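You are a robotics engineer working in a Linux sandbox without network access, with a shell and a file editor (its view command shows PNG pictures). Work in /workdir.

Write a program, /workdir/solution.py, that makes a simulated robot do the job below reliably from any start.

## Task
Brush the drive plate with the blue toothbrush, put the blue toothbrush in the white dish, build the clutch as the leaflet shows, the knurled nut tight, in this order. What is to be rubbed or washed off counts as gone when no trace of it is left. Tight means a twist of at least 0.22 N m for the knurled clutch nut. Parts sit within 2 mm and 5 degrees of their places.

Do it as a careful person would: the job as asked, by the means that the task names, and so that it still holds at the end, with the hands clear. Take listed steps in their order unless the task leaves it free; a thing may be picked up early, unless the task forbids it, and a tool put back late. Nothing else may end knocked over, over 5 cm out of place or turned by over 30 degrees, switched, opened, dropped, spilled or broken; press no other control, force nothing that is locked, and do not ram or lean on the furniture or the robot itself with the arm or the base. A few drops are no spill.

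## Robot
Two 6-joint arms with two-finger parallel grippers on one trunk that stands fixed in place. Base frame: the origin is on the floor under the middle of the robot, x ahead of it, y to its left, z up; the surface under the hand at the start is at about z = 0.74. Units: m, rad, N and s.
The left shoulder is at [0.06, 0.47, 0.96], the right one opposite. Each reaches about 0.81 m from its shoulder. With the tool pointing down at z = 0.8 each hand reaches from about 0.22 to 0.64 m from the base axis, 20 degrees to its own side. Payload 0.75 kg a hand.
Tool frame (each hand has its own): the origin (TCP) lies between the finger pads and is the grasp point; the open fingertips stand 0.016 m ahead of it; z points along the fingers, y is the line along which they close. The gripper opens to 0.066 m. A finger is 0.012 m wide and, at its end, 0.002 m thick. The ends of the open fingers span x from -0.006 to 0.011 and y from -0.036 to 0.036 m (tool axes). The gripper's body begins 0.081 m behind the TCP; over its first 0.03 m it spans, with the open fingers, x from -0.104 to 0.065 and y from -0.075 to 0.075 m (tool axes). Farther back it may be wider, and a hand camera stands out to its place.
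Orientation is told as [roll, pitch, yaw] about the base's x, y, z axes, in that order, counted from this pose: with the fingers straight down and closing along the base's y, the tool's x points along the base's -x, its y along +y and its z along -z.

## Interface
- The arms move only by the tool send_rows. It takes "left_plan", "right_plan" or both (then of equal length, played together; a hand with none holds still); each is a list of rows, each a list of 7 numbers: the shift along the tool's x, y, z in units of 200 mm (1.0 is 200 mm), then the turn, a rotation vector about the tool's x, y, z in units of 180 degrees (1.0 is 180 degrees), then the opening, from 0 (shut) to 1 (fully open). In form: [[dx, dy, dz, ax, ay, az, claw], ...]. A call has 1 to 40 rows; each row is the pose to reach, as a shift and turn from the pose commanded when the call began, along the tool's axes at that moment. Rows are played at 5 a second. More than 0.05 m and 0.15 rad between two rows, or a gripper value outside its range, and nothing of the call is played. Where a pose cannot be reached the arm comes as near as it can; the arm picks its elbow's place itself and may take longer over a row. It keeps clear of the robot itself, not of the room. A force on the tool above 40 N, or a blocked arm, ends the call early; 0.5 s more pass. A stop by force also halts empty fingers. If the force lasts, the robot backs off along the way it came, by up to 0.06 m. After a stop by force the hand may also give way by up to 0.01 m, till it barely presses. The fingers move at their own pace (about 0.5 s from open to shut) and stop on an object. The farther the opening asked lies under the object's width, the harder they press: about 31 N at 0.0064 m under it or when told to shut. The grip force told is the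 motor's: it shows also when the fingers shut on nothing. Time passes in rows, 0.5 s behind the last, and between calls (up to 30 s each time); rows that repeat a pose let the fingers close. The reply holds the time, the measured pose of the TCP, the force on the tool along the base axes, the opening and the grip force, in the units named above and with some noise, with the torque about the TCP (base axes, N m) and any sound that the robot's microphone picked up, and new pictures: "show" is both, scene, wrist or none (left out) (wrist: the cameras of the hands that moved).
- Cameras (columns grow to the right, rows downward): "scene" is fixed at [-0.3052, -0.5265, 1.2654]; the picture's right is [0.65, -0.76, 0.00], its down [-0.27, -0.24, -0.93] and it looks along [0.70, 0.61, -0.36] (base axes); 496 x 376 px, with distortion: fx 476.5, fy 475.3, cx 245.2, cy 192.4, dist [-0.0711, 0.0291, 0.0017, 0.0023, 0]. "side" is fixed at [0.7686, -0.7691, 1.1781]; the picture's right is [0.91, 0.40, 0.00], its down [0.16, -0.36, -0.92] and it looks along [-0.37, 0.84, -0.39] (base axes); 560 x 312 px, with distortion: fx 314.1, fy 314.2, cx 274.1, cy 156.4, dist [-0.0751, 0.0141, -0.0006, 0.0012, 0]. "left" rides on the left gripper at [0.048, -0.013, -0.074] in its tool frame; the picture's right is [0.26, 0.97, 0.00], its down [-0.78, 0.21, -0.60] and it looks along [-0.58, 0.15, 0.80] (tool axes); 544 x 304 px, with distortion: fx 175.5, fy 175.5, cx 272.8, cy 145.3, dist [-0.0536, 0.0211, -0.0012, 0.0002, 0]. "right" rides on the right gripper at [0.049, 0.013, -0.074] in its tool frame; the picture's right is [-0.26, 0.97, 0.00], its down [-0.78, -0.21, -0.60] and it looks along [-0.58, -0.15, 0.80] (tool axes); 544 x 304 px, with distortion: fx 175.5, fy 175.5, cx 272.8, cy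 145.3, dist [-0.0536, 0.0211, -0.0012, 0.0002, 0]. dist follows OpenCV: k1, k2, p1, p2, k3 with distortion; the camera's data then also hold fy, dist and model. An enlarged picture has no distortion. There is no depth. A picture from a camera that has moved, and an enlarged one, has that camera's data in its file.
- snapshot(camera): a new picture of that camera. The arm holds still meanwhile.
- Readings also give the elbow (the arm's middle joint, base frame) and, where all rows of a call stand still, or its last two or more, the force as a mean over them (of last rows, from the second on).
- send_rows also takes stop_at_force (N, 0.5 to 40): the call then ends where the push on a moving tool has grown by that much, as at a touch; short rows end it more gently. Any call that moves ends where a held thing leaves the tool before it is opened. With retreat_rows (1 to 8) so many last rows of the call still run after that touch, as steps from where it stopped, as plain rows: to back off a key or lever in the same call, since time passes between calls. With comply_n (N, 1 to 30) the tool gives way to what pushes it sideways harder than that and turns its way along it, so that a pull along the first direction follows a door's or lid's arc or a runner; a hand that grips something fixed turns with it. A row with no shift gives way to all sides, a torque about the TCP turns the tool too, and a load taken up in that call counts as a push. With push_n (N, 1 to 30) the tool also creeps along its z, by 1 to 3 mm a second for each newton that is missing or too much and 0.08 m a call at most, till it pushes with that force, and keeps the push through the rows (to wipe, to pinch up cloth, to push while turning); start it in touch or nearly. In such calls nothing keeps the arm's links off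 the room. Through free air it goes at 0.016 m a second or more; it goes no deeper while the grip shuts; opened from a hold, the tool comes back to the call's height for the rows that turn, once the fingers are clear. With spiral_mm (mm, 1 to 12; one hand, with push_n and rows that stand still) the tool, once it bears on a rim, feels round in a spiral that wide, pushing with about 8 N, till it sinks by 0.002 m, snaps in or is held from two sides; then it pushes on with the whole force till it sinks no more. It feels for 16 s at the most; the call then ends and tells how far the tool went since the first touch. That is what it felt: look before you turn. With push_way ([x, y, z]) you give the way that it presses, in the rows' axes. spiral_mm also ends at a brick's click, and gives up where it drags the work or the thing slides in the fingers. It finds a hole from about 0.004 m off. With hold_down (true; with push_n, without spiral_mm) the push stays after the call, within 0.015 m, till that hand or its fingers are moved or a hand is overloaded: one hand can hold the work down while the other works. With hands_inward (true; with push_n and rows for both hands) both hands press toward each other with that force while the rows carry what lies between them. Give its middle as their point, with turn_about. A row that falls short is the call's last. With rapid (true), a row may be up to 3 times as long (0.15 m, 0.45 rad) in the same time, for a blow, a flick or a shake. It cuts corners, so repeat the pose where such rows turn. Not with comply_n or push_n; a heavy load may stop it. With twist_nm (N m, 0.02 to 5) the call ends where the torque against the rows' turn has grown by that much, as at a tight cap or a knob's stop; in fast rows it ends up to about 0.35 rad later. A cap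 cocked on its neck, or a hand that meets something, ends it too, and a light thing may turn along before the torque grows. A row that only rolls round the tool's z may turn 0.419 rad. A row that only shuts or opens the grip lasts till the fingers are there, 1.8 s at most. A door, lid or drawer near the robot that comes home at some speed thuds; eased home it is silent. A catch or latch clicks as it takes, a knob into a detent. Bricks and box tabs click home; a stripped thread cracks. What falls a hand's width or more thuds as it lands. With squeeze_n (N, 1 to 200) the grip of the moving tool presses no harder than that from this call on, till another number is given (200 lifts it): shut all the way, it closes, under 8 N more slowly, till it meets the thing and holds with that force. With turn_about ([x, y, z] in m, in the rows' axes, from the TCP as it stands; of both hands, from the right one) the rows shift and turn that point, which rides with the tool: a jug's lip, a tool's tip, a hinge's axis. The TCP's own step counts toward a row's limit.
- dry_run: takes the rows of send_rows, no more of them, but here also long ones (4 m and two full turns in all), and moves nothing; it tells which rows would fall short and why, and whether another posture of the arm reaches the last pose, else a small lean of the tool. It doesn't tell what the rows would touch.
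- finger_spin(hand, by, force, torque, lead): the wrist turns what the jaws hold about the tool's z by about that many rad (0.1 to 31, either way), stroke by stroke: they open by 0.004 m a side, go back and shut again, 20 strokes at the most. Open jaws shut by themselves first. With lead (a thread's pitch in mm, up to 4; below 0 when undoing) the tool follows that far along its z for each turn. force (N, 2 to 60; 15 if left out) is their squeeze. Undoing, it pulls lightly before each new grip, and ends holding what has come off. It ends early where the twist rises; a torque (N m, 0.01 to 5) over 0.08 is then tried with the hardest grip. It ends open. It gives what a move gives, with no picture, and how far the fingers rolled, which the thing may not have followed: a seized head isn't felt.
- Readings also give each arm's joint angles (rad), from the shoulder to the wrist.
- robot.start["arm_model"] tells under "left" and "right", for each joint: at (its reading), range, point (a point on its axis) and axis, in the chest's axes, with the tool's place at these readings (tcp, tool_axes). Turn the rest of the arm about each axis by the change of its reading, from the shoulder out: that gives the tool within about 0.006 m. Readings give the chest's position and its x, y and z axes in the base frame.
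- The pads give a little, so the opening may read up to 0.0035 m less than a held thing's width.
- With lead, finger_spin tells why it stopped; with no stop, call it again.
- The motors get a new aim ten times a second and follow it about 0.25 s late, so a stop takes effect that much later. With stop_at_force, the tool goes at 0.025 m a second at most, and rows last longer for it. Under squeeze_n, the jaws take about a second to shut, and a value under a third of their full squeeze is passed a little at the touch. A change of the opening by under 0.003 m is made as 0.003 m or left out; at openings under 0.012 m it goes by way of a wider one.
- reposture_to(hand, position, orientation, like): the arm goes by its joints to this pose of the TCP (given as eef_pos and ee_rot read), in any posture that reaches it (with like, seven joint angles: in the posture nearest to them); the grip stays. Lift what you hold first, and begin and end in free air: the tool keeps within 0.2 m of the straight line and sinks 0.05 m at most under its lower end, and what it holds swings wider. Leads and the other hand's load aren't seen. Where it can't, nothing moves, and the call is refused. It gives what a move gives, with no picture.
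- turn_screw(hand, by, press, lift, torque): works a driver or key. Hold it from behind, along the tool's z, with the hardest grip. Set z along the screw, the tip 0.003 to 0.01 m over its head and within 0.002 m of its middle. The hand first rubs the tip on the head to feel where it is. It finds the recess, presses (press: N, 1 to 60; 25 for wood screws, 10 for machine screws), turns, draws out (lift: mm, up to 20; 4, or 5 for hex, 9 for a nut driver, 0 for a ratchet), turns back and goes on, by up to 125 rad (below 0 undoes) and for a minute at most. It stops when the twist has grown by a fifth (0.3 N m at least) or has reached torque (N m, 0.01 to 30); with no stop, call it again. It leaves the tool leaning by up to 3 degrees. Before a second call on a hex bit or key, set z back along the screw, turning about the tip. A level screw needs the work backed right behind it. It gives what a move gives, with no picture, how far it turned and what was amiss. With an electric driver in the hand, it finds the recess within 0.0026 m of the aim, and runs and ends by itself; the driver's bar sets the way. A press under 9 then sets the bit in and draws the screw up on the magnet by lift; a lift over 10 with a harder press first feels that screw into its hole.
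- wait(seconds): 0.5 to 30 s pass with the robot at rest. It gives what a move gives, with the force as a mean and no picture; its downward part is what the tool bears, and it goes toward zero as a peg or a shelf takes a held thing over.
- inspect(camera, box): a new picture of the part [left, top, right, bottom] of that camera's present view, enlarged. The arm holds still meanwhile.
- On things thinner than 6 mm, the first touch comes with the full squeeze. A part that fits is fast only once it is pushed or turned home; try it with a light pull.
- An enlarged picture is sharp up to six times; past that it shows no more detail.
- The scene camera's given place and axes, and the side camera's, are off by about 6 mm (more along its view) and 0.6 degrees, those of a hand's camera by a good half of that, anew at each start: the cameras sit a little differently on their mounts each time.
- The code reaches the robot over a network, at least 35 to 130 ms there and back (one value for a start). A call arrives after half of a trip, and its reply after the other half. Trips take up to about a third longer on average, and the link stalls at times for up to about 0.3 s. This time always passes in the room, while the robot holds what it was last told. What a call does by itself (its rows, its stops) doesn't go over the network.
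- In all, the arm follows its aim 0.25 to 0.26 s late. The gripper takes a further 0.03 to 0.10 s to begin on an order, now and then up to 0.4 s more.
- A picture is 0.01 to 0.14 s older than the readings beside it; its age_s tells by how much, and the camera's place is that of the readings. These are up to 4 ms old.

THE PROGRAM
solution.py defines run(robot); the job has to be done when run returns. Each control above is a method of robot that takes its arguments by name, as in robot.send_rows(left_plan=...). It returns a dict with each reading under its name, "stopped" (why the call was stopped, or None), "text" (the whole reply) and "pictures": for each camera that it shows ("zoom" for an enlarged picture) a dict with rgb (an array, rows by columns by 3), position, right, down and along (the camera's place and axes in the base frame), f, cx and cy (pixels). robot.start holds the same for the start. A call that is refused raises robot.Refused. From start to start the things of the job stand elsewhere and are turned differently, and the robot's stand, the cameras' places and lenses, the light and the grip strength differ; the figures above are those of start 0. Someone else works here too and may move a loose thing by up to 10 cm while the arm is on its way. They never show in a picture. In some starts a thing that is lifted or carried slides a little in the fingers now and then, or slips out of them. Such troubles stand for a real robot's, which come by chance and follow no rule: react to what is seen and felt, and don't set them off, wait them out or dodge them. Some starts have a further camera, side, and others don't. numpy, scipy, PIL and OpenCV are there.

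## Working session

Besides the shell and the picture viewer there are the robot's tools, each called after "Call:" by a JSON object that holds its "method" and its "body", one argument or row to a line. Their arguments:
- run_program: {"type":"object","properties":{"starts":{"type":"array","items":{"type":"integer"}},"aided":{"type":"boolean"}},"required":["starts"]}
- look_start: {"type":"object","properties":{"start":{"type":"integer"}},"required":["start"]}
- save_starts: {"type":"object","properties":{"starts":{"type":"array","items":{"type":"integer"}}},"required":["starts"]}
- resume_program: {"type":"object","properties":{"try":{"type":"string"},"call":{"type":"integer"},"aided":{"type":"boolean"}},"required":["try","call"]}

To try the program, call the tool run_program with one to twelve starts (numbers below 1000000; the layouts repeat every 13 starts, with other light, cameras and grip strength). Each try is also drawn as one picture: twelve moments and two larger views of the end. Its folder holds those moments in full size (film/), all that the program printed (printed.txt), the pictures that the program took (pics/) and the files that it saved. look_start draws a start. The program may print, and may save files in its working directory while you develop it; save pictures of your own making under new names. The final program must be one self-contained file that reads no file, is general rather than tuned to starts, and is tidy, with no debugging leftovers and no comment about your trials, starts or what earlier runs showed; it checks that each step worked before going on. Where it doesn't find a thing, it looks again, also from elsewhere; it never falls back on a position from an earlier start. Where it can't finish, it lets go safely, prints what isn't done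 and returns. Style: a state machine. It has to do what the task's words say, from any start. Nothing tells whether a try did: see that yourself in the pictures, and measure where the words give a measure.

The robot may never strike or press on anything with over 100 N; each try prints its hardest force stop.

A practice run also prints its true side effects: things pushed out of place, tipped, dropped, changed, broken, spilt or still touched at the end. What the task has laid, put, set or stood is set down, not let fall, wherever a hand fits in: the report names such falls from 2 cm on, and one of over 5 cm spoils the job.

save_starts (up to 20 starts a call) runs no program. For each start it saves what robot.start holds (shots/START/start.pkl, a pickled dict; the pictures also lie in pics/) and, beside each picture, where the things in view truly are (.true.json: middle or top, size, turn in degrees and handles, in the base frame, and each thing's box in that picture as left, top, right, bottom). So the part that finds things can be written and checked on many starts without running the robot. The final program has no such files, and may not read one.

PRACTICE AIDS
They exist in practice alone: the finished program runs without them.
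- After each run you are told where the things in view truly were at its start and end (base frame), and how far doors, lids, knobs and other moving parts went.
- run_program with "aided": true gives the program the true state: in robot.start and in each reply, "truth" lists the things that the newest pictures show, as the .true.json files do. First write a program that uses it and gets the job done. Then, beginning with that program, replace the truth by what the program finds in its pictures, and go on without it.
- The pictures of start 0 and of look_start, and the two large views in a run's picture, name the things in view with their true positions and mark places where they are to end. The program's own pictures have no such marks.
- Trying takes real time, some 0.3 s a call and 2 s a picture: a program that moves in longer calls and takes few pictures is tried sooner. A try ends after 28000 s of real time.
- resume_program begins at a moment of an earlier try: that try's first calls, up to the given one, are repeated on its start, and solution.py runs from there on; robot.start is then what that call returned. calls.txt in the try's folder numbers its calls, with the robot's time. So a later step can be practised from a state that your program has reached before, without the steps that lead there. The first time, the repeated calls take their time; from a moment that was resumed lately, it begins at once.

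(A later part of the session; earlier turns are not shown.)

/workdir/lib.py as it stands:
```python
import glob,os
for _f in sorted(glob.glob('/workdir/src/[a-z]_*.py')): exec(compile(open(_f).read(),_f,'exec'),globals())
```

```bash
cd /workdir && cat src/c_shape.py src/d_parts.py
```

```text
# ----------------------------------------------------------------------------- shapes

class Shape:
    """The edges and the solid bulk of a part. It is built in mm and used in m."""

    def __init__(self, period=0.0):
        self.period = period            # turn after which it looks the same; 0 if round
        self.twins = []                 # turns after which it looks nearly the same
        self.rows = np.zeros((0, 11))   # point, tangent, side it is seen from, weight, plain side
        self.walls = []                 # radius, bottom, top: outlines that follow the eye
        self.solids = []                # bore, radius, bottom, top
        self.blocks = []                # lowest and highest corner

    def add(self, points, tangents, side=(0, 0, 0), weight=1.0, plain=0):
        points = np.asarray(points, float) * MM
        columns = [np.broadcast_to(c, points.shape) for c in (points, tangents, side)]
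        columns.append(np.tile([weight, plain], (len(points), 1)))
        self.rows = np.r_[self.rows, np.hstack(columns)]

    def ring(self, radius, z, count, side=0, centre=(0, 0, 0), gaps=None, weight=1.0, plain=0):
        """A circle. side: +1 if seen only from outside, -1 if only from across its middle.
        gaps: (number, first angle, width) of the stretches left out.
        plain: +1 if the picture is plain just outside of it, -1 if just inside."""
        angle = (np.arange(count) + 0.5) * 2 * np.pi / count
        if gaps:
            angle = angle[np.abs(wrap(angle - gaps[1], 2 * np.pi / gaps[0])) * radius > gaps[2] / 2]
        self.add(polar(radius, angle, z) + centre, polar(1, angle + np.pi / 2),
                 side * polar(1, angle), weight, plain)

    def line(self, start, end, count, side=(0, 0, 0), turns=(0.0,), weight=1.0, plain=0):
        start, end = np.array(start, float), np.array(end, float)
        points = start + np.outer((np.arange(count) + 0.5) / count, end - start)
        for turn in turns:
            R = rot(UP * turn)
            self.add(points @ R.T, R @ unit(end - start), R @ np.array(side, float), weight, plain)

    def body(self, bore, radius, bottom, top, wall=0):
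        self.solids.append(np.array([bore, radius, bottom, top]) * MM)
        if wall:
            self.walls.append((radius * MM, bottom * MM, top * MM, wall))

    def block(self, low, high):
        self.blocks.append(np.array([low, high]) * MM)

    def distance(self, points):
        """How far each point is from the bulk; below 0 inside."""
        radius, z = np.hypot(points[:, 0], points[:, 1]), points[:, 2]
        beyond = [np.c_[radius - outer, bore - radius if bore else -z, np.maximum(z - top, bottom - z)]
                  for bore, outer, bottom, top in self.solids]
        beyond = np.array(beyond + [np.maximum(low - points, points - high) for low, high in self.blocks])
        return np.min(np.linalg.norm(beyond.clip(0), axis=2) + beyond.max(2).clip(None, 0), 0)

    def hull(self):
        """Points on the rims and edges of the bulk, and on its axis."""
        rims = [np.vstack([polar(radius, spokes(16), z), UP * z])
                for _, radius, *levels in self.solids for z in levels]
        for low, high in self.blocks:
            ticks = [np.linspace(a, b, 2 + int((b - a) / 0.015)) for a, b in zip(low, high)]
            rims.append(np.stack(np.meshgrid(*ticks), -1).reshape(-1, 3))
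        return np.vstack(rims)

    def edges(self, eye):
        """The edges' points, tangents, weights (0 where hidden from the eye) and plain sides."""
        rows = [self.rows]
        for radius, bottom, top, count in self.walls:
            across = np.arccos(min(1.0, radius / max(length(eye[:2]), 1e-6)))
            steep = across < 0.3
            for sign in (-1, 1):
                z = bottom + (top - bottom) * (np.arange(count) + 0.5) / count
                wall = np.zeros((count, 11))
                wall[:, :3] = polar(radius, np.arctan2(eye[1], eye[0]) + sign * across, z)
                wall[:, 5], wall[:, 9] = 1.0, 0.0 if steep else 1.0
                rows.append(wall)
        rows = np.vstack(rows)
        points = rows[:, :3]
        shown = (np.sum((eye - points) * rows[:, 6:9], 1) >= 0) & ~self.hides(points, eye)
        return points, rows[:, 3:6], rows[:, 9] * shown, rows[:, 10]

    def hides(self, points, eye, grown=-0.25 * MM):
        """Whether the bulk stands between each point and the eye."""
        ray = eye - points
        ray[:, 2] = np.where(np.abs(ray[:, 2]) < 1e-9, 1e-9, ray[:, 2])
        nearest = -np.sum(points[:, :2] * ray[:, :2], 1) / (np.sum(ray[:, :2] ** 2, 1) + 1e-12)
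        hidden = np.zeros(len(points), bool)

        def radius_at(t):
            return np.linalg.norm(points[:, :2] + t[:, None] * ray[:, :2], axis=1)

        for bore, radius, bottom, top in self.solids:
            a = (bottom - grown - points[:, 2]) / ray[:, 2]
            b = (top + grown - points[:, 2]) / ray[:, 2]
            enter, leave = np.maximum(np.minimum(a, b), 0), np.minimum(np.maximum(a, b), 1)
            hidden |= ((enter < leave) & (radius_at(np.clip(nearest, enter, leave)) < radius + grown)
                       & (np.maximum(radius_at(enter), radius_at(leave)) > bore - grown))
        return hidden


def spokes(count, first=0.0):
    return first + np.arange(count) * 2 * np.pi / count


# ----------------------------------------------------------------------------- the parts

TABLE = 0.74
PLATFORM = (0.18, 0.835)        # the front and the top of the platform that the arms stand on
REST = 14 * MM                  # height of the wooden rests under the discs
KEY = -np.pi / 2                # where the jig's key points
FACE = 6.15 * MM                # height of the drive plate's face
HUB_TOP, PLATE_TOP, SHAFT_TOP, STUD_TOP = 55 * MM, 86.6 * MM, 88.5 * MM, 102.5 * MM      # heights on the jig
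ON_BRISTLES = pose(-UP * 10 * MM, rot([0, -7 * DEG, 0]))        # the two ways for the toothbrush to lie
ON_BACK = pose(UP * 23.8 * MM, rot([np.pi, 0, 0]))
HOLES = polar(38.04, spokes(7, -4.0 * DEG)) * MM        # the spring holes, from the keyway on


def jig_shape():
    s, sides, notches = Shape(2 * np.pi), spokes(4), spokes(6, KEY)
    s.line((69.15, -65, 10.2), (69.15, 65, 10.2), 24, (-1, 0, 0), sides)
    s.line((69.15, -65, 0), (69.15, 65, 0), 24, (1, 0, 0), sides)
    for side in sides:
        s.ring(5.25, 14.9, 12, -1, polar(83.35, side + np.pi / 4))
    s.ring(51.3, 45.8, 120, -1)
    s.ring(51.3, 40.2, 120, 1)
    s.ring(29.55, 54.65, 90, -1, gaps=(6, KEY, 9.2))
    s.ring(29.55, 45.8, 90, 1, gaps=(6, KEY, 9.2))
    s.line((25.4, -3, 54.65), (25.4, 3, 54.65), 3, (-1, 0, 0), notches)
    for sign in (1, -1):
        s.line((25.9, 4.1 * sign, 53.65), (28.9, 4.1 * sign, 53.65), 2, (0, sign, 0), notches)
        s.line((29.25, 4.1 * sign, 46.8), (29.25, 4.1 * sign, 52.6), 3, (1, 0, 0), notches)
        s.line((1.6 * sign, -10, 55.6), (1.6 * sign, -10, 66), 4)
    s.ring(7.85, 54.65, 20, 1)
    s.ring(4.95, 102.5, 20)
    s.block((-70, -70, 0), (70, 70, 15))
    s.body(0, 23.2, 10, 40.2)
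    s.body(0, 51.3, 40.2, 45.8)
    s.body(0, 29.1, 45.8, 54.65)
    s.body(0, 7.85, 54.65, 88.5, 10)
    s.body(0, 5.85, 88.5, 102.5, 4)
    return s


def friction_shape():
    s, tabs = Shape(np.pi / 4), spokes(8)
    s.ring(49.45, 3.45, 128)
    s.ring(30.8, 3.45, 96)
    s.line((54.45, -5, 2.6), (54.45, 5, 2.6), 4, (-1, 0, 0), tabs)
    for sign in (1, -1):
        s.line((50.5, 5.95 * sign, 2.6), (54, 5.95 * sign, 2.6), 2, (0, -sign, 0), tabs)
    s.body(30.8, 49.45, 0, 3.45)
    return s


def steel_shape():
    s, teeth = Shape(np.pi / 3), spokes(6)
    s.ring(50, 2.05, 128)
    s.ring(50, 0.5, 128, 1)
    s.ring(30.35, 2.05, 96, gaps=(6, 0, 8.2))
    s.ring(30.35, 0.5, 96, -1, gaps=(6, 0, 8.2))
    s.line((26.65, -2.6, 2.05), (26.65, 2.6, 2.05), 3, turns=teeth)
    for sign in (1, -1):
        s.line((27.1, 3.1 * sign, 2.05), (29.6, 3.1 * sign, 2.05), 2, (0, -sign, 0), teeth)
    s.body(30.35, 50, 0.5, 2.05)
    return s


def plate_shape():
    s, tabs = Shape(2 * np.pi), spokes(8, 16.3 * DEG)
    s.twins = spokes(len(HOLES))[1:]
    s.ring(56.85, 6.15, 128, gaps=(8, tabs[0], 17), plain=1)
    s.line((61.2, -5.9, 6.95), (61.2, 5.9, 6.95), 4, (-1, 0, 0), tabs)
    s.line((55.2, -5.9, 6.95), (55.2, 5.9, 6.95), 4, turns=tabs, plain=1)
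    for sign in (1, -1):
        s.line((56.2, 6.9 * sign, 6.95), (60.7, 6.9 * sign, 6.95), 3, (0, -sign, 0), tabs)
    for hole in HOLES:
        s.ring(6.2, 6.15, 20, 0, hole / MM, plain=-1)
    s.ring(2.45, 6.15, 12, 0, polar(49.8, 176.3 * DEG), plain=-1)
    s.ring(9.8, 34.25, 30, gaps=(1, 0, 7), plain=-1)
    s.body(9.8, 14.2, 6.15, 34.25)
    s.body(9.8, 56.85, 3, 6.15)
    s.body(9.8, 19, 6.15, 8)
    return s


def cover_shape():
    s = Shape()
    s.ring(46.55, 3.0, 128, -1)
    s.ring(46.55, 0.85, 128, 1)
    s.ring(20.6, 12.8, 64)
    s.ring(20.6, 3.0, 64, 1)
    s.ring(14.2, 12.8, 48)
    s.body(14.2, 46.55, 0.85, 3.0)
    s.body(14.2, 20.6, 3.0, 12.8, 3)
    return s


def nut_shape():
    s = Shape()
    s.ring(17.5, 14.5, 80, weight=0.5)
    s.ring(17.5, 0.5, 80, 1, weight=0.5)
    s.ring(6.2, 14.5, 40)
    s.body(6.2, 17.5, 0.5, 14.5, 6)
    return s


def spring_shape():
    s = Shape()
    s.ring(5.72, 22.1, 40, -1)
    s.ring(5.72, 0.5, 40, 1)
    s.ring(3.85, 22.1, 30)
    s.body(3.85, 5.76, 0.5, 22.1, 12)
    return s


def brush_shape():
    """The brush as it lies on its rest: the head toward +x, the bristles down."""
    s = Shape(2 * np.pi)
    side = [(-95, 0), (-93.5, 4), (-88, 6.8), (-60, 6.7), (-20, 5.7), (-3, 5.8), (28, 3.1), (39, 3.1),
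            (51, 6.2), (84, 5.9), (92.5, 3.6), (95, 0)]
    for (a, u), (b, v) in zip(side, side[1:]):
        for sign in (1, -1):
            s.line((a, u * sign, 20 - 0.022 * a), (b, v * sign, 20 - 0.022 * b), 2 + int((b - a) / 3))
    s.block((-95, -7, 19), (-25, 7, 28))
    s.block((-25, -6, 16), (45, 6, 25))
    s.block((45, -6, 4.5), (89, 6, 20))
    s.block((89, -4, 14), (95, 4, 19))
    return s


def brush_rest_shape():
    s = Shape(np.pi)
    for x in (-42.5, 42.5):
        for sign in (1, -1):
            s.line((x + 4.8 * sign, -20, 16), (x + 4.8 * sign, 20, 16), 10)
            s.line((x - 4, 20 * sign, 16), (x + 4, 20 * sign, 16), 3)
    s.block((-48, -20, 0), (48, 20, 16))
    return s


def disc_rest_shape():
    s, both = Shape(np.pi), spokes(2)
    for y in (24, 32):
        s.line((-50, y, 14), (50, y, 14), 40, turns=both)
    s.line((50, 24, 14), (50, 32, 14), 4, turns=both)
    s.line((10, -22, 4), (10, 22, 4), 18, turns=both)
    s.block((-50, 24, 0), (50, 32, 14))
    s.block((-50, -32, 0), (50, -24, 14))
    s.block((-10, -24, 0), (10, 24, 4))
    return s


def dish_shape():
    s, both = Shape(np.pi), spokes(2)
    s.line((-108, 50, 19), (108, 50, 19), 60, turns=both)
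    s.line((120, -38, 19), (120, 38, 19), 24, turns=both)
    s.block((-120, -50, 0), (120, 50, 4))
    for sign in (1, -1):
        s.block((-120, 47.5 * sign - 2.5, 0), (120, 47.5 * sign + 2.5, 20))
        s.block((117.5 * sign - 2.5, -50, 0), (117.5 * sign + 2.5, 50, 20))
    return s


def leaflet_shape():
    """The board, from the middle of its lower edge."""
    s = Shape(2 * np.pi)
    s.block((0, -215, 0), (15, 215, 300))
    return s


def clutch_shape():
    """The room that the finished clutch takes up on the jig."""
    s = Shape()
    for radius, top in ((61, 60), (47, 81), (21, 91)):
        s.body(0, radius, 45, top)
    return s


class Kind:
    """A sort of thing: its shape, how many the job has, its weight and its extent."""

    def __init__(self, name, shape, count=1, weight=0.0):
        self.name, self.shape, self.count, self.weight = name, shape, count, weight
        self.points = shape.hull()
        self.radius = np.linalg.norm(self.points[:, :2], axis=1).max()
        self.height = self.points[:, 2].max()
        self.reach = np.hypot(self.radius, self.height)
        self.box = (self.points.max(0) + self.points.min(0)) / 2, np.ptp(self.points, axis=0) / 2


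JIG = Kind("jig", jig_shape())
FRICTION = Kind("friction disc", friction_shape(), 2)
STEEL = Kind("steel disc", steel_shape())
PLATE = Kind("drive plate", plate_shape(), weight=3.0)
COVER = Kind("spring cover", cover_shape(), weight=0.9)
NUT = Kind("knurled nut", nut_shape(), weight=0.6)
SPRING = Kind("spring", spring_shape(), 7)
BRUSH = Kind("toothbrush", brush_shape())
BRUSH_REST = Kind("brush rest", brush_rest_shape())
DISC_REST = Kind("disc rest", disc_rest_shape(), 3)
DISH = Kind("dish", dish_shape())
LEAFLET = Kind("leaflet", leaflet_shape())
CLUTCH = Kind("clutch", clutch_shape())
DISCS = (FRICTION, STEEL)
LANDMARKS = (JIG, PLATE, FRICTION, STEEL, COVER)        # large and sharp enough to calibrate on
```

```bash
cd /workdir && cat src/e_view.py src/i_b_chart.py src/f_hand.py
```

```text
# ----------------------------------------------------------------------------- pictures

class View:
    """An enlarged (pinhole) picture. Poses of things are given in its camera's frame."""

    def __init__(self, picture):
        self.rgb = picture["rgb"]
        self.f, self.centre = picture["f"], np.array([picture["cx"], picture["cy"]])
        axes = np.column_stack([picture["right"], picture["down"], picture["along"]])
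        self.told = pose(picture["position"], Rotation.from_matrix(axes).as_matrix())
        self.size = np.array(self.rgb.shape[1::-1])
        self.smooth = cv2.GaussianBlur(np.sqrt(self.rgb.astype(np.float32) + 4) * 8, (0, 0), 0.7)
        self.free = np.ones(self.rgb.shape[:2], np.uint8)
        self._slopes = {}

    def pixels(self, points):
        return self.centre + self.f * points[..., :2] / np.maximum(points[..., 2:], 1e-4)

    def rays(self, pixels):
        pixels = np.asarray(pixels, float)
        return np.concatenate([(pixels - self.centre) / self.f, np.ones_like(pixels[..., :1])], -1)

    def open_at(self, pixels, border=3):
        inside = np.all((pixels > border) & (pixels < self.size - 1 - border), -1)
        index = np.clip(np.round(pixels), 0, self.size - 1).astype(int)
        return inside & (self.free[index[..., 1], index[..., 0]] > 0)

    def sample(self, pixels, image=None):
        pixels = pixels.astype(np.float32)
        return cv2.remap(self.smooth if image is None else image, pixels[..., 0], pixels[..., 1],
                         cv2.INTER_LINEAR, borderMode=cv2.BORDER_REPLICATE)

    def outline(self, shape, T, others=()):
        """The visible edge points of a shape: points, pixels, normals, weights, plain sides."""
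        points, tangents, weight, plain = shape.edges(inv(T)[:3, 3])
        points, tangents = move(T, points), tangents @ T[:3, :3].T
        pixels = self.pixels(points)
        along = self.pixels(points + 1e-4 * tangents) - pixels
        seen = np.linalg.norm(along, axis=1) * points[:, 2] / (self.f * 1e-4)
        weight = weight * self.open_at(pixels) * np.minimum(1, 1.5 * seen) * (points[:, 2] > 0.02)
        for other, place in others:
            back = inv(place)
            weight = weight * ~other.hides(move(back, points), back[:3, 3], 0.4 * MM)
        return points, pixels, unit(along)[:, ::-1] * [-1, 1], weight, plain

    def edges_across(self, pixels, normals, plain, reach):
        """Offsets along the normals at which the picture has an edge, and their strengths."""
        offsets = np.arange(-reach - 6.5, reach + 6.6, 0.5)
        tangents = normals[:, ::-1] * [1, -1]
        line = pixels[:, None] + offsets[:, None] * normals[:, None]
        profile = sum(self.sample(line + side * tangents[:, None]) for side in (-2, -1, 0, 1, 2)) / 5
        slope = np.linalg.norm(profile[:, 3:] - profile[:, :-3], axis=2) / 1.5
        before, here, after = slope[:, 10:-12], slope[:, 11:-11], slope[:, 12:-10]
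        peak = (here > before) & (here >= after)
        fine = 0.25 * (before - after) / np.minimum(before - 2 * here + after, -1e-6)
        mean = cv2.blur(slope, (7, 1))
        beside = np.where(plain[:, None] > 0, mean[:, 19:-3], mean[:, 3:-19]) * np.abs(plain[:, None])
        return (offsets[12:-13] + 0.25 + np.clip(fine, -0.3, 0.3),
                peak * here ** 2 / (here ** 2 + EDGE_SLOPE ** 2 + (5 * beside) ** 2))

    def slopes(self, blur):
        """For each of eight directions, how strongly an edge runs across it near each pixel."""
        if blur not in self._slopes:
            image = cv2.GaussianBlur(self.smooth, (0, 0), 0.7)
            gx, gy = (cv2.Sobel(image, cv2.CV_32F, *d) / 8 for d in ((1, 0), (0, 1)))
            total = np.sum(gx * gx + gy * gy, 2)
            maps = []
            for angle in np.arange(8) * np.pi / 8:
                across = np.sum((gx * np.cos(angle) + gy * np.sin(angle)) ** 2, 2)
                strength = (2 * across - total).clip(0) / (total + EDGE_SLOPE ** 2)
                strength = np.where(self.free > 0, strength, 0.15).astype(np.float32)
                maps.append(cv2.GaussianBlur(strength, (0, 0), blur)
                            - 0.6 * cv2.GaussianBlur(strength, (0, 0), 4 * blur + 4))
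            self._slopes[blur] = np.pad(maps, ((0, 0), (BORDER, BORDER), (BORDER, BORDER)))
        return self._slopes[blur]

    def match(self, shape, T, reach, others=(), blur=1.0, step=1):
        """The best score of the shape's outline within reach pixels, and the pose there."""
        _, pixels, normals, weight, _ = self.outline(shape, T, others)
        use = np.flatnonzero(weight > 0)[::step]
        if len(use) < 6:
            return -1.0, T
        reach, maps, score = min(int(reach), BORDER), self.slopes(blur), 0.0
        bins = np.round(np.arctan2(normals[:, 1], normals[:, 0]) * 8 / np.pi).astype(int) % 8
        for (u, v), k, w in zip(np.round(pixels[use]).astype(int) + BORDER, bins[use], weight[use].tolist()):
            score += w * maps[k, v - reach:v + reach + 1:step, u - reach:u + reach + 1:step]
        v, u = np.unravel_index(np.argmax(score), score.shape)
        middle = np.average(pixels[use], 0, weight[use])
        old, new = unit(self.rays(middle)), unit(self.rays(middle + [u * step - reach, v * step - reach]))
        return float(score[v, u] * step / weight.sum()), pose(axes=rot(np.cross(old, new))) @ T


EDGE_SLOPE = 3.0
BORDER = 160                # the farthest that an outline is sought, in pixels


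class Fit:
    """A fitted pose, with the share of the outline found and the information it carries."""

    def __init__(self, T, share, count, information):
        self.T, self.share, self.count, self.information = T, share, count, information


def refine(shape, T, sights, spread, reach=6.0, anchor=None):
    """Fit the pose T of a shape to its edges in one or more pictures.

    sights: (view, pose of T's frame in that camera, [(hiding shape, pose in T's frame)]).
    spread: how far the pose may lie from the anchor, along and about the shape's own axes.
    """
    anchor = T if anchor is None else anchor
    prior = np.diag(1 / np.square(spread)) if np.ndim(spread) == 1 else np.linalg.inv(spread)
    widths = [w for w in (reach / 2, reach / 3) if w > 1.6] + [1.6, 1.0, 0.7]
    share = count = 0.0
    information = np.zeros((6, 6))
    for width in widths:
        found = []
        for view, frame, others in sights:
            placed = frame @ T
            points, pixels, normals, weight, plain = view.outline(
                shape, placed, [(s, frame @ P) for s, P in others])
            use = weight > 0
            if not use.any():
                continue
            points, normals = points[use], normals[use]
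            push = np.c_[normals, -np.sum(normals * points[:, :2], 1) / points[:, 2]]
            push = (push * view.f / points[:, 2:]) @ placed[:3, :3]
            jacobian = np.c_[push, np.cross(move(inv(placed), points), push)]
            found.append((jacobian, weight[use],
                          *view.edges_across(pixels[use], normals, plain[use], np.ceil(2.5 * width))))
        if not found:
            return Fit(T, 0.0, 0.0, information)
        jacobian, weight, offsets, strength = (np.concatenate(part) for part in zip(*found))
        step, away = np.zeros(6), step_of(inv(anchor) @ T)
        for _ in range(6):
            miss = offsets - (jacobian @ step)[:, None]
            belief = strength * np.exp(-0.5 * (miss / width) ** 2)
            total = belief.sum(1)
            trust = weight * total / (total + 0.15) / (2 * width) ** 2
            target = np.sum(belief * offsets, 1) / (total + 1e-9)
            information = jacobian.T @ (jacobian * trust[:, None])
            step = np.linalg.solve(information + prior, jacobian.T @ (trust * target) - prior @ away)
        T = T @ nudge(step)
        near = np.max(strength * (np.abs(miss) < 1.0), 1) > 0.3
        count = float(weight @ near)
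        share = count / weight.sum()
    return Fit(T, share, count, information)


def locate(view, shape, T, spread, others=()):
    """Seek a shape round the pose T, as far as the covariance `spread` allows, and fit it."""
    doubt = np.sqrt(np.diag(spread))
    reach = min(110, 3 + 3 * doubt[:2].max() * view.f / T[2, 3])
    span = min(3 * doubt[5], shape.period / 2)
    scales = (0.94, 0.97, 1, 1.03, 1.06) if doubt[2] > 3 * MM else (1,)

    def turned(P, span, step):
        turns = np.linspace(-span, span, 1 + 2 * int(np.ceil(span / step - 0.5))) if span > step / 2 else [0.0]
        return [P @ flat(0, 0, 0, turn) for turn in turns]

    def unturned(P):
        return P @ flat(0, 0, 0, -yaw_of(inv(T) @ P))

    def best(poses, reach):
        return max((view.match(shape, P, reach, others, 1.2) for P in poses), key=lambda found: found[0])[1]

    def fitted(P):
        anchor = T @ flat(0, 0, 0, yaw_of(inv(T) @ P) if span > 10 * DEG else 0)
        return refine(shape, P, [(view, np.eye(4), others)], spread, 6, anchor)

    found = best([P for scale in scales
                  for P in turned(pose(T[:3, 3] * scale, T[:3, :3]), span, max(span / 4, 4 * DEG))], reach)
    if span <= 10 * DEG:
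        return fitted(found)
    fit = fitted(best(turned(unturned(found), span, 2.5 * DEG), 5))
    again = fitted(best(turned(fit.T, min(2 * span, shape.period / 2, 30 * DEG), 1.5 * DEG), 1))
    fit = max(fit, again, key=lambda fit: fit.share)
    twins = [fitted(fit.T @ flat(0, 0, 0, turn)) for turn in shape.twins if abs(wrap(turn)) < span]
    return max([fit] + twins, key=lambda fit: fit.share)


# ----------------------------------------------------------------------------- finding things

def ramp(value, low, high):
    return np.clip((value - low) / (high - low), 0, 1).astype(np.float32)


class Chart:
    """The table from above, put together from pictures as it looks at one height."""

    CELL = 1.5 * MM
    GRID = np.stack(np.meshgrid(np.arange(0.15, 0.88, CELL), np.arange(-0.55, 0.8, CELL), indexing="ij"), -1)

    def __init__(self, shots, height):
        ground = np.dstack([self.GRID, np.full(self.GRID.shape[:2], TABLE + height)])
        total, weight = np.zeros(ground.shape), np.zeros(ground.shape[:2])
        for hand, view in shots:
            points = move(inv(hand.camera(view)), ground)
            pixels = view.pixels(points)
            seen = view.open_at(pixels) & (points[..., 2] > 0.05)
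            colour = np.log(view.sample(pixels, view.rgb).astype(np.float32) + 6)
            if not seen.any():
                continue
            share = seen * (0.3 / np.linalg.norm(points, axis=2)) ** 4
            total = total + (colour - np.median(colour[share > 0.2 * share.max()], 0)) * share[..., None]
            weight = weight + share
        image = (total / (weight[..., None] + 1e-9)).astype(np.float32)
        red, green, blue = np.moveaxis(image, 2, 0)
        self.white = ramp(image.min(2), 0.25, 0.45)
        self.slate = ramp(blue - red, 0.15, 0.4)
        self.blue = ramp(blue - green, 0.25, 0.5)
        self.green = ramp(green - np.maximum(red, blue), 0.1, 0.35)
        self.orange = ramp(red - blue, 0.35, 0.65)
        slope = (cv2.Sobel(image, cv2.CV_32F, 0, 1) + 1j * cv2.Sobel(image, cv2.CV_32F, 1, 0)) / 8
        whole = cv2.erode((weight > 0).astype(np.uint8), np.ones((3, 3)))
        self.edges = whole * np.sum(slope ** 2, 2) / (np.sum(np.abs(slope) ** 2, 2) + 0.05 ** 2)

    def window(self, reach):
        """The places round a cell, in mm and as complex numbers."""
        ticks = np.arange(-int(reach * MM / self.CELL), int(reach * MM / self.CELL) + 1) * self.CELL / MM
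        return ticks[:, None] + 1j * ticks

    @staticmethod
    def mean(layer, weights):
        return cv2.filter2D(layer.astype(np.float32), -1, weights.astype(np.float32), borderType=cv2.BORDER_CONSTANT)

    def rim(self, radius, width=1.5):
        """How much of a circle of this radius (mm) round each cell is an edge."""
        at = self.window(radius + 3 * width)
        band = np.exp(-0.5 * ((np.abs(at) - radius) / width) ** 2)
        band = band / band.sum() * np.exp(2j * np.angle(at))
        return (self.mean(self.edges.real, band.real) + self.mean(self.edges.imag, band.imag)).clip(0)

    def ring(self, layer, inner, outer):
        radius = np.abs(self.window(outer))
        inside = (radius >= inner) & (radius <= outer)
        return self.mean(layer, inside / inside.sum())

    def box(self, layer, half, border, yaw):
        """By how much more a box shows of a colour than its border does."""
        at = self.window(np.hypot(*half) + 2 * border) * np.exp(-1j * yaw)
        beyond = np.maximum(np.abs(at.real) - half[0], np.abs(at.imag) - half[1])
        inside, round_it = beyond < 0, (beyond > 3) & (beyond < 3 + border)
        return self.mean(layer, inside / inside.sum() - round_it / round_it.sum())

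    def foot(self, yaw):
        """How well the lower edge of the white leaflet runs through each cell."""
        at = self.window(240) * np.exp(-1j * yaw)
        strip = (np.abs(at.real) < 12) & (np.abs(at.imag) < 210)
        return self.mean(self.white, 2 * strip * np.sign(at.real) / strip.sum())

    def likeness(self, kind, yaw):
        """How much each cell looks like the middle of such a thing, from 0 to 1."""
        if kind is JIG:
            return 1.5 * self.ring(self.slate, 50, 80) - 2 * self.ring(np.maximum(self.slate, self.white), 110, 130)
        if kind is PLATE:
            return np.maximum(self.rim(56.85) - self.rim(48), 1.5 * self.rim(40, 9))
        if kind in DISCS:
            lining = self.ring(self.orange, 34, 46)
            return (np.sqrt(self.rim(49.7) * self.rim(30.5)) - self.rim(40)) * (
                lining if kind is FRICTION else 1 - lining)
        if kind is COVER:
            return np.sqrt(self.rim(46.5) * (self.rim(20.6) + self.rim(14.2)) / 2) - self.rim(35)
        if kind is NUT:
            brass = self.ring(self.orange, 9, 15) - self.ring(self.orange, 23, 29)
            return np.sqrt(self.rim(17.5) * self.rim(6.2)) + 0.3 * brass - self.rim(26)
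        if kind is SPRING:
            return self.ring(self.green, 0, 7) - 2 * self.ring(self.green, 18, 26)
        if kind is BRUSH:
            return self.box(self.blue, (93, 6), 9, yaw)
        return self.box(self.white, (116, 46), 15, yaw) if kind is DISH else self.foot(yaw)

    def candidates(self, kind):
        """The likely places of such things, as (likeness, place, yaw)."""
        yaws = {BRUSH: np.arange(-90, 90, 4), DISH: np.arange(-90, 90, 6), LEAFLET: np.arange(-24, 25, 2)}
        yaws = np.array(yaws.get(kind, [0])) * DEG
        maps = np.array([self.likeness(kind, yaw) for yaw in yaws])
        best, found = maps.max(0), []
        while len(found) < 24 and best.max() > 0.1:
            cell = np.unravel_index(np.argmax(best), best.shape)
            found.append((float(best[cell]), self.GRID[cell], yaws[np.argmax(maps[:, cell[0], cell[1]])]))
            best[np.linalg.norm(self.GRID - self.GRID[cell], axis=2) < kind.radius + 8 * MM] = 0
        return found

    def rest_under(self, place):
        """The wooden rest whose crossbar shows in the bore of a disc, if there is one."""
        at = (self.GRID - place) @ [1, 1j] / MM
        wood, at = self.orange[np.abs(at) < 23], at[np.abs(at) < 23]
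        yaws = np.arange(0, 180, 2) * DEG
        bars = [np.abs((at * np.exp(-1j * yaw)).real) < 10 for yaw in yaws]
        contrast = [wood[bar].mean() - wood[~bar].mean() for bar in bars]
        return Thing(DISC_REST, flat(*place, TABLE, yaws[np.argmax(contrast)])) if max(contrast) > 0.15 else None

    def things(self, kind, world):
        """The things of a kind that the chart shows and the world does not hold, the likeliest first."""
        found = [(likeness * world.vacancy(kind, place), place, yaw) for likeness, place, yaw in self.candidates(kind)]
        things = []
        for likeness, place, yaw in sorted(found, key=lambda item: -item[0]):
            if likeness > STOCK[kind][1]:
                rest = self.rest_under(place) if kind in DISCS else None
                level = TABLE + (REST if rest else 0)
                lean = pose(axes=rot([0, 25 * DEG * (kind is LEAFLET), 0]))
                things.append(Thing(kind, flat(*place, level, yaw) @ lean, level))
                things[-1].rest = rest
        return things


# What is to be found, the plainest first: the height of the chart that shows it, and its least likeness.
STOCK = {JIG: (16 * MM, 0.4), LEAFLET: (4 * MM, 0.5), DISH: (16 * MM, 0.55), BRUSH: (16 * MM, 0.3),
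         FRICTION: (16 * MM, 0.22), STEEL: (16 * MM, 0.25), COVER: (4 * MM, 0.25), PLATE: (4 * MM, 0.2),
         NUT: (16 * MM, 0.25), SPRING: (16 * MM, 0.3)}


def other_disc(view, kind, T):
    """Whether a disc at this pose in the camera has the colour of the other kind: linings are brown, steel is grey."""
    pixels = view.pixels(move(T, polar(40 * MM, spokes(48), 3 * MM)))
    red, _, blue = view.sample(pixels[None], view.rgb)[0][view.open_at(pixels)].T + 6.0
    brown = np.median(np.log(red / blue)) if len(red) else 0.7
    return brown < 0.6 if kind is FRICTION else brown > 0.8


def brush_colours(view, T, lying):
    """Whether a toothbrush at this pose in the camera is blue where it should be: on its back, the head is not."""
    def blue(start, end):
        pixels = view.pixels(move(T, np.linspace((start, 0, 22 - 0.022 * start), (end, 0, 22 - 0.022 * end), 24) * MM))
        red, _, blue = view.sample(pixels[None], view.rgb)[0][view.open_at(pixels)].T + 6.0
        return np.mean(blue > 1.45 * red) if len(red) > 5 else 1.0

    return blue(-80, 20) > 0.4 and (blue(55, 80) < 0.4) == lying


def browning(view, T):
    """How much browner than the table each sixteenth of the drive plate's face is; nan where hidden."""
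    angles = spokes(128, FIRST_SECTOR + np.pi / 128)[:, None]

    def tint(points):
        pixels = view.pixels(move(T, points))
        colour = view.sample(pixels, view.rgb).astype(float)
        hidden = PLATE.shape.hides(points.reshape(-1, 3) + UP * 3 * MM, inv(T)[:3, 3], 2 * MM)
        in_hole = np.linalg.norm(points[:, :, None, :2] - HOLES[:, :2], axis=3).min(2) < 8.5 * MM
        shown = view.open_at(pixels) & (colour.max(2) < 248) & ~hidden.reshape(in_hole.shape) & ~in_hole
        return np.ma.array(np.log((colour[..., 0] + 3) / (colour[..., 2] + 3)), mask=~shown)

    face = tint(polar(np.arange(28, 54, 2) * MM, angles, FACE)).reshape(16, -1)
    table = np.ma.median(tint(polar(np.arange(68, 84, 2) * MM, angles)))
    return np.where(face.count(1) > 20, np.ma.filled(np.ma.median(face, 1) - table, np.nan), np.nan)


FIRST_SECTOR = -4 * DEG
CLEAN = 0.185               # bare steel is no browner than this

# ----------------------------------------------------------------------------- the hand

OPENING = 66 * MM
TIP = np.array([3.2, 0.0, 16.0]) * MM       # middle of the fingertips' ends, in the tool frame


def finger_corners(width, side):
    """Corners of a finger's front part: four at the tip, then four farther back."""
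    corners = np.array([[-1.8, -0.1, 16], [8.2, -0.1, 16], [8.2, 1.57, 16], [-1.8, 1.57, 16],
                        [-14.8, 3.5, -21.5], [15.7, 3.5, -21.5], [15.7, 18.7, -21.5],
                        [-14.8, 18.7, -21.5]]) * MM
    return (corners + [0, width / 2, 0]) * [1, side, 1]


@cache
def finger_points(width, back=75 * MM):
    """Points all over both fingers, as far as that from their ends."""
    corners = np.array([finger_corners(width, side) for side in (1, -1)]).reshape(2, 2, 4, 3)
    edges = np.roll(corners, -1, 2) - corners
    rings = np.concatenate([corners, corners + edges / 2] + [(corners + edges * t)[:, :, ::2] for t in (0.25, 0.75)], 2)
    tip, taper = rings[:, 0].reshape(-1, 3), (rings[:, 1] - rings[:, 0]).reshape(-1, 3) / (37.5 * MM)
    levels = np.r_[0:61:4, 75] * MM
    return np.vstack([tip + taper * np.minimum(z, [60 * MM, 60 * MM, z]) for z in levels[levels <= back]])


def body_points():
    """Points on the gripper's body. It is a cross: the fingers' rail, and a camera to either side of it."""
    rail = product(((-33, -97), (-22, -75), (0, -75), (22, -75), (33, -97)), np.linspace(-75, 75, 15))
    cameras = product([(x, -81) for x in range(-104, -30, 10)]
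                      + [(-104, -111), (35, -78), (45, -74), (55, -71), (63, -75), (66, -83), (66, -111)],
                      np.linspace(-25, 25, 6))
    return np.array([(x, y, z) for (x, z), y in [*rail, *cameras]]) * MM


BODY = body_points()


def leaning(heading, tilt):
    """The tool's axes when the fingers point down and, by the tilt, toward the heading."""
    return rot(UP * heading) @ rot([0, -tilt, 0]) @ FINGERS_DOWN


def finger_shape(width, mount):
    """The outline of both fingers as their camera sees it."""
    shape = Shape(2 * np.pi)
    for side in (1, -1):
        corners = finger_corners(width, side)
        seen = move(inv(mount), corners)
        hull = cv2.convexHull((seen[:, :2] / seen[:, 2:]).astype(np.float32), returnPoints=False)
        for a, b in zip(hull.ravel(), np.roll(hull.ravel(), -1)):
            if min(a, b) < 4:
                shape.line(corners[a] / MM, corners[b] / MM, 8 if max(a, b) < 4 else 24, plain=0)
    return shape


def mask(view, points):
    """Strike the hull of some points out of a picture."""
    pixels = view.pixels(points[points[:, 2] > 4 * MM])
    if len(pixels):
        cv2.fillConvexPoly(view.free, cv2.convexHull(np.round(pixels).astype(np.int32)), 0)


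def mask_fingers(view, width, mount, margin=1.0 * MM):
    """Strike the fingers out of a picture from their camera."""
    for side in (1, -1):
        corners = finger_corners(width, side)
        back = corners[4:] + 0.9 * (corners[4:] - corners[:4]) + [0, side * 8 * MM, 0]
        mask(view, move(inv(mount), np.r_[corners, back]))
    size = 2 * int(margin * view.f / 0.1 + 1.5) + 1
    view.free = cv2.erode(view.free, cv2.getStructuringElement(cv2.MORPH_ELLIPSE, (size, size)))
```

```bash
cd /workdir && grep -l "toothbrush slipped" runs/*/out.txt runs/*/printed.txt 2>/dev/null; cat exp/dev3.py; cat exp/flip.py; cat t21.py t33.py; cat mk.py; ls runs/038_start89 | head -80
```

```text
runs/021_start10/out.txt
runs/022_start10/out.txt
runs/023_start10/out.txt
runs/026_start24/out.txt
runs/038_start67/out.txt
runs/038_start70/out.txt
runs/038_start78/out.txt
runs/038_start89/out.txt

import re, pickle, time, builtins, traceback, sys
np.set_printoptions(precision=2,suppress=True,linewidth=170)
_out=open('out.txt','w')
def print(*a,**k): builtins.print(*a,**k,file=_out,flush=True)
NAMES={FRICTION:'friction disc',STEEL:'steel disc',PLATE:'drive plate',COVER:'spring cover',NUT:'knurled clutch nut',SPRING:'clutch spring',BRUSH:'blue toothbrush',BRUSH_REST:'brush rest',DISH:'brush dish'}
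def truth(reply,name):
    t=reply.get('truth',[]); t=t if isinstance(t,list) else t['things']
    return [x for x in t if x['name']==name]
def mm(T): return np.r_[T[:3,3]*1e3,rotvec(T)/DEG]
def desc(arm,T): return 't%2.0f h%4.0f s%.3f'%(tilt_of(T)/DEG,wrap(np.arctan2(-T[0,1],T[1,1])-arm.bearing(T[:3,3]))/DEG,arm.chain.stretch(inv(arm.base)@T))
LOG=[]; MOVES=[]; TROUBLES=[]; BaseHand=Hand
class Spy:
    """keeps the truth of the last picture"""
    opening=None
    def __init__(s,r): s.r=r; s.start=r.start; s.last={}; s.Refused=r.Refused
    def inspect(s,**k): s.last=s.r.inspect(**k); return s.last
    def __getattr__(s,n): return getattr(s.r,n)
class Hand(BaseHand):
    def read(self,reply):
        super().read(reply)
        odd=[l for l in reply.get('text','').split('\n') if l and not re.fullmatch(r'stops so far: \d+(, the hardest at \d+ N)?',l) and not l.startswith(('time','left_','right_','chest','left joints','right joints'))]
        if odd and reply is not self.robot.start: print('   TEXT',' | '.join(odd)[:200])
    def send(s,route,learn=None,**o):
        lag=s.lag.copy(); ok=super().send(route,learn,**o); MOVES.append(dict(hand=s.name,route=np.array(route),q=s.q,side=s.side.copy(),lag=lag,learn=learn,ok=ok,held=s.held and s.held.kind.name,force=s.force,aim=s.aim,t=s.reply['time'],by=sys._getframe(2).f_code.co_name)); return ok
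    def keep(s,tag,v,items=(),**more):
        im=v.rgb[:,:,::-1].copy()
        for sh,T,col in items:
            _,px,_,w,_=v.outline(sh,T)
            for u in px[w>0][::2]: cv2.circle(im,tuple(np.round(u*16).astype(int)),10,col,-1,cv2.LINE_AA,4)
        cv2.imwrite('d%03d_%s.jpg'%(len(LOG),tag.replace(' ','')),im)
        LOG.append(dict(tag=tag,hand=s.name,rgb=v.rgb,f=v.f,c=v.centre,told=v.told,q=v.q,width=s.width,M=s.mount,cam=s.camera(v),Ts=[i[1] for i in items],free=np.packbits(v.free),truth=s.robot.last.get('truth'),**more))
    def true(s,kind,T):
        ts=truth(s.robot.last,NAMES.get(kind,'-')); c=move(T,UP*kind.height/2)
        if not ts: return ''
        t=min(ts,key=lambda t:length(np.array(t.get('centre',t.get('top')))-c)); p=np.array(t.get('centre',t.get('top')))
        return 'T(%d,%d,%d) d%s y%d/%d t%s'%(*np.round((p-UP*TABLE)*1e3),np.round((c-p)*1e3).astype(int),t['yaw'],round(yaw_of(T)/DEG),t.get('tilt'))
    def note(s,what,*a):
        if what in('sight','hold'):
            v,kind,fit,T,*w=a; s.keep(what+'_'+kind.name,v,[(kind.shape,fit.T,(0,255,255))],prior=T,by=sys._getframe(2).f_code.co_name,share=fit.share)
            print('  %d %s %s %.2f %d'%(len(LOG)-1,what,kind.name,fit.share,fit.count),np.round(mm(inv(T)@s.camera(v)@fit.T),1),'w%.1f wide %.2f'%(s.width*1e3,w[0].share) if what=='hold' else '',s.true(kind,s.camera(v)@fit.T))
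        elif what=='disc': print('  disc',a[0]*1e3,'yaw %.1f dip %.1f'%(a[1]/DEG,tilt_of(a[2])/DEG),s.force)
        elif what=='rub': print(' %.1f:%.1f/%.0f/%.0fN'%(a[0]*1e3,a[2]*1e3,a[1]*1e3,s.force[2]),end='')
        elif what=='mount': s.keep('mount',a[0],[(a[1],a[2].T,(0,255,255))]); print('  mount %.2f'%a[2].share,step_of(inv(s.told_mount)@inv(a[2].T))[:3]*1e3)
        elif what=='tint': print('  tint',' '.join('%3.0f'%(x*1e3) for x in a[0]))
        else: print('  '+what,*[np.round(np.array(x)*1e3,1) for x in a],s.force,'w%.1f'%(s.width*1e3))
    def take(s,thing,grip):
        print('  grip',s.name,desc(s,thing.T@grip.T),'w%.0f'%(grip.width*1e3),'flush'*grip.flush); super().take(thing,grip)
class Dev(Job):
    def note(s,trouble):
        if not isinstance(trouble,Mishap): print(traceback.format_exc())
        TROUBLES.append(str(trouble))
        if TROUBLES[-6:].count(TROUBLES[-1])>=(3 if 'to be found' in TROUBLES[-1] else 5): raise KeyboardInterrupt
    def scan(s,hand,*a,**k):
        shots=super().scan(hand,*a,**k)
        for _,v in shots: hand.keep('survey',v)
        return shots
    def take_stock(s,shots):
        r=super().take_stock(shots); print('  stock',r,' '.join('%s(%d,%d)'%(t.kind.name[:6],*(t.T[:2,3]*1e3)) for t in s.world.things)); return r
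def _traced(name):
    f=getattr(Job,name)
    def g(s,*a):
        print('\n=='[name not in('rub','inspect_plate'):],name,'t=%.0f'%max(h.reply['time'] for h in s.hands),'cpu %.0f'%time.process_time(),s.step[0].name if name in('take_part','fit_part') else ''); return f(s,*a)
    setattr(Dev,name,g)
for _n in 'turn_brush coax_disc clear_jig recover give_up finish calibrate_left calibrate_right survey take_brush turn_plate rub inspect_plate stow take_part fit_part check_seat tighten shift search put_down'.split(): _traced(_n)
_best=Planner.best
def _b(s,*a):
    r=_best(s,*a)
    if sys._getframe(1).f_code.co_name=='take_part': print('  cost %.1f'%r[2],end='')
    return r
Planner.best=_b
_stroke,_turns,_place=Planner.stroke,Planner.turns,Planner.place_for
def _s(s,hand,plate,angle,grasp):
    T,half,cost=_stroke(s,hand,plate,angle,grasp)
    if T is not None and sys._getframe(1).f_code.co_name=='rub': B=inv(plate.T)@T@inv(grasp); p=move(B,BRISTLES); a=np.arctan2(p[1],p[0]); print('  stroke want %.0f at %.0f r%.0f skew %.0f half %.0f rubcost %.1f'%(wrap(angle)/DEG,a/DEG,length(p[:2])*1e3,wrap(yaw_of(B)-a-np.pi/2,np.pi)/DEG,half*1e3,cost),desc(hand,T))
    return T,half,cost
def _t(s,hand,nut):
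    g,a,b=_turns(s,hand,nut); print('  turns tilt %.0f range %.0f'%(tilt_of(g)/DEG,(a-b)/DEG)); return g,a,b
def _p(s,hand,places,rise):
    p=_place(s,hand,places,rise); print('  place',p is not None and desc(hand,p@hand.grasp)); return p
Planner.stroke,Planner.turns,Planner.place_for=_s,_t,_p
def run(robot):
    j=Dev(Spy(robot))
    try: j.run()
    except BaseException: print(traceback.format_exc())
    finally: pickle.dump(dict(log=LOG,moves=MOVES,errors={a.name:a.errors for a in j.hands},start=robot.start),open('log.pkl','wb'))
_shift=Planner.shift
def _sh(s,hand,thing,user,onward,limit=np.inf):
    t=time.process_time(); g,p,c=_shift(s,hand,thing,user,onward,limit); print('  shiftplan',hand.name,thing.kind.name,'c %.1f'%c,p is not None and ('(%d,%d) lean %.0f'%(*(p[:2,3]*1e3),tilt_of(p)/DEG),desc(hand,p@g.T)),'cpu %.0f'%(time.process_time()-t)); return g,p,c
Planner.shift=_sh
_coax=Planner.coaxing
def _c(s,hand,disc):
    g=_coax(s,hand,disc); print('  coax',g and (desc(hand,s.world.one(JIG).T@g.T),'open %.0f'%(g.opening*1e3))); return g
Planner.coaxing=_c
# ---- the brush is turned on its back and then brought back, again and again
import os
RNG=np.random.default_rng(int.from_bytes(os.urandom(4),'little'))
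_tb=Dev.take_brush
def _take(s):
    h=s.right; k=s.__dict__.setdefault('k',0)
    if s.__dict__.get('spoil',1):
        b=s.find(h,s.loose(BRUSH)[0]); tail=move(b.T,BRUSH_TAIL); z=max(TABLE,tail[2]-.0025) if b.level else TABLE
        print('SPOIL',k,mm(b.T)); b.T=flat(*b.T[:2,3],z,yaw_of(b.T))@ON_BACK; b.level=z
        g,_,c=s.planner.best(h,b,lambda g:(0,None))
        if g is None: return s.finish
        s.take(h,b,g); s.spoil=0; s.k+=1; return s.turn_brush
    return _tb(s)
Dev.take_brush=_take
def _rub(s):
    h=s.right
    if s.k>=3: return s.finish
    b=h.held; rest=s.world.one(BRUSH_REST); h.set_down(shifted(rest.T@inv(UNDER_BRUSH),UP*.001)); s.spoil=1; s.tries=0
    return s.brush
Dev.rub=_rub
_som=Planner.somersault
def _so(s,hand,b,G):
    r=_som(s,hand,b,G); print('  somersault %.1f'%r[0],r[1] is not None and (desc(hand,r[1][0]),mm(r[2]),hand.joints_for(r[1][0]))); return r
Planner.somersault=_so
# multi-posture recognition of dropped discs on logged pictures
from lib import *
import pickle,sys,time
np.set_printoptions(precision=1,suppress=True,linewidth=190)
def load(l):
    v=View(dict(rgb=l['rgb'],f=l['f'],cx=l['c'][0],cy=l['c'][1],right=l['told'][:3,0],down=l['told'][:3,1],along=l['told'][:3,2],position=l['told'][:3,3])); v.free=np.unpackbits(l['free'])[:v.free.size].reshape(v.free.shape); return v
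if __name__=='__main__':
  for run,idx,jig in (('032_start64',(79,80,108,110),(.521,.224)),('032_start53',(71,),(.618,.068)),('031_start43',(73,75,127),None)):
    D=pickle.load(open(f'runs/{run}/log.pkl','rb'))['log']
    for i in idx:
        l=D[i]; kind=STEEL if 'steel' in l['tag'] else FRICTION; v=load(l); prior=l.get('prior',D[i-1].get('prior')); back=inv(l['cam'])
        hid=[(JIG.shape,back@flat(*jig,TABLE))] if jig else []
        th=Thing(kind,prior,None); out=[]; t=time.time()
        for lean in np.r_[[[0,0,0]],polar(.2,spokes(6)),polar(.4,spokes(10))]:
            th.T=pose(prior[:3,3],rot(lean)@flat(0,0,0,yaw_of(prior))[:3,:3]); f=locate(v,kind.shape,back@th.T,th.spread(12*MM,3*DEG)+scatter(.5*MM,.3*DEG),hid); out.append((f.share,l['cam']@f.T))
        s,T=max(out,key=lambda o:o[0]); th.T=T; f=locate(v,kind.shape,back@T,th.spread(4*MM,np.pi)+scatter(.5*MM,.3*DEG),hid); T=l['cam']@f.T
        print(run,i,' '.join('%.0f'%(o[0]*100) for o in out),'-> %.2f'%f.share,(T[:3,3]-UP*TABLE)*1e3,'%.0f'%(tilt_of(T)/DEG),'%.1fs'%(time.time()-t))
from lib import *
import pickle
from t21 import load
for run in('036_start89','037_start88','036_start78','036_start85'):
    D=pickle.load(open(f'runs/{run}/log.pkl','rb'))['log']; o=[]
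    for i,l in enumerate(D):
        if l['tag']=='sight_toothbrush': v=load(l); o.append('%d:%d%d'%(i,brush_colours(v,l['Ts'][0],False),brush_colours(v,l['Ts'][0],True)))
    print(run,*o)
"""mk.py exp/x.py : solution.py = src modules + that file"""
import sys,glob
mods=sorted(glob.glob('/workdir/src/[a-z]_*.py'))
open('/workdir/solution.py','w').write(''.join(open(f).read() for f in mods+sys.argv[1:]))
calls.txt
d000_survey.jpg
d001_mount.jpg
d002_mount.jpg
d003_survey.jpg
d004_survey.jpg
d005_survey.jpg
d006_survey.jpg
d007_survey.jpg
d008_survey.jpg
d009_survey.jpg
d010_survey.jpg
d011_survey.jpg
d012_sight_jig.jpg
d013_sight_jig.jpg
d014_sight_jig.jpg
d015_sight_jig.jpg
d016_sight_jig.jpg
d017_sight_driveplate.jpg
d018_survey.jpg
d019_mount.jpg
d020_mount.jpg
d021_survey.jpg
d022_survey.jpg
d023_survey.jpg
d024_survey.jpg
d025_survey.jpg
d026_survey.jpg
d027_sight_driveplate.jpg
d028_sight_driveplate.jpg
d029_sight_driveplate.jpg
d030_sight_driveplate.jpg
d031_sight_driveplate.jpg
d032_sight_driveplate.jpg
d033_sight_toothbrush.jpg
d034_sight_toothbrush.jpg
d035_hold_toothbrush.jpg
d036_sight_toothbrush.jpg
d037_sight_toothbrush.jpg
d038_sight_toothbrush.jpg
d039_survey.jpg
d040_sight_toothbrush.jpg
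d041_sight_toothbrush.jpg
d042_survey.jpg
d043_survey.jpg
d044_survey.jpg
d045_survey.jpg
d046_sight_toothbrush.jpg
d047_survey.jpg
d048_survey.jpg
d049_survey.jpg
d050_survey.jpg
d051_survey.jpg
d052_survey.jpg
d053_sight_toothbrush.jpg
d054_survey.jpg
d055_survey.jpg
d056_survey.jpg
d057_survey.jpg
d058_survey.jpg
d059_survey.jpg
d060_survey.jpg
d061_survey.jpg
d062_survey.jpg
d063_sight_toothbrush.jpg
d064_sight_toothbrush.jpg
d065_sight_toothbrush.jpg
d066_sight_toothbrush.jpg
d067_sight_toothbrush.jpg
d068_survey.jpg
d069_sight_toothbrush.jpg
d070_sight_toothbrush.jpg
d071_survey.jpg
d072_survey.jpg
d073_survey.jpg
d074_survey.jpg
d075_sight_toothbrush.jpg
d076_survey.jpg
d077_survey.jpg
d078_survey.jpg
```

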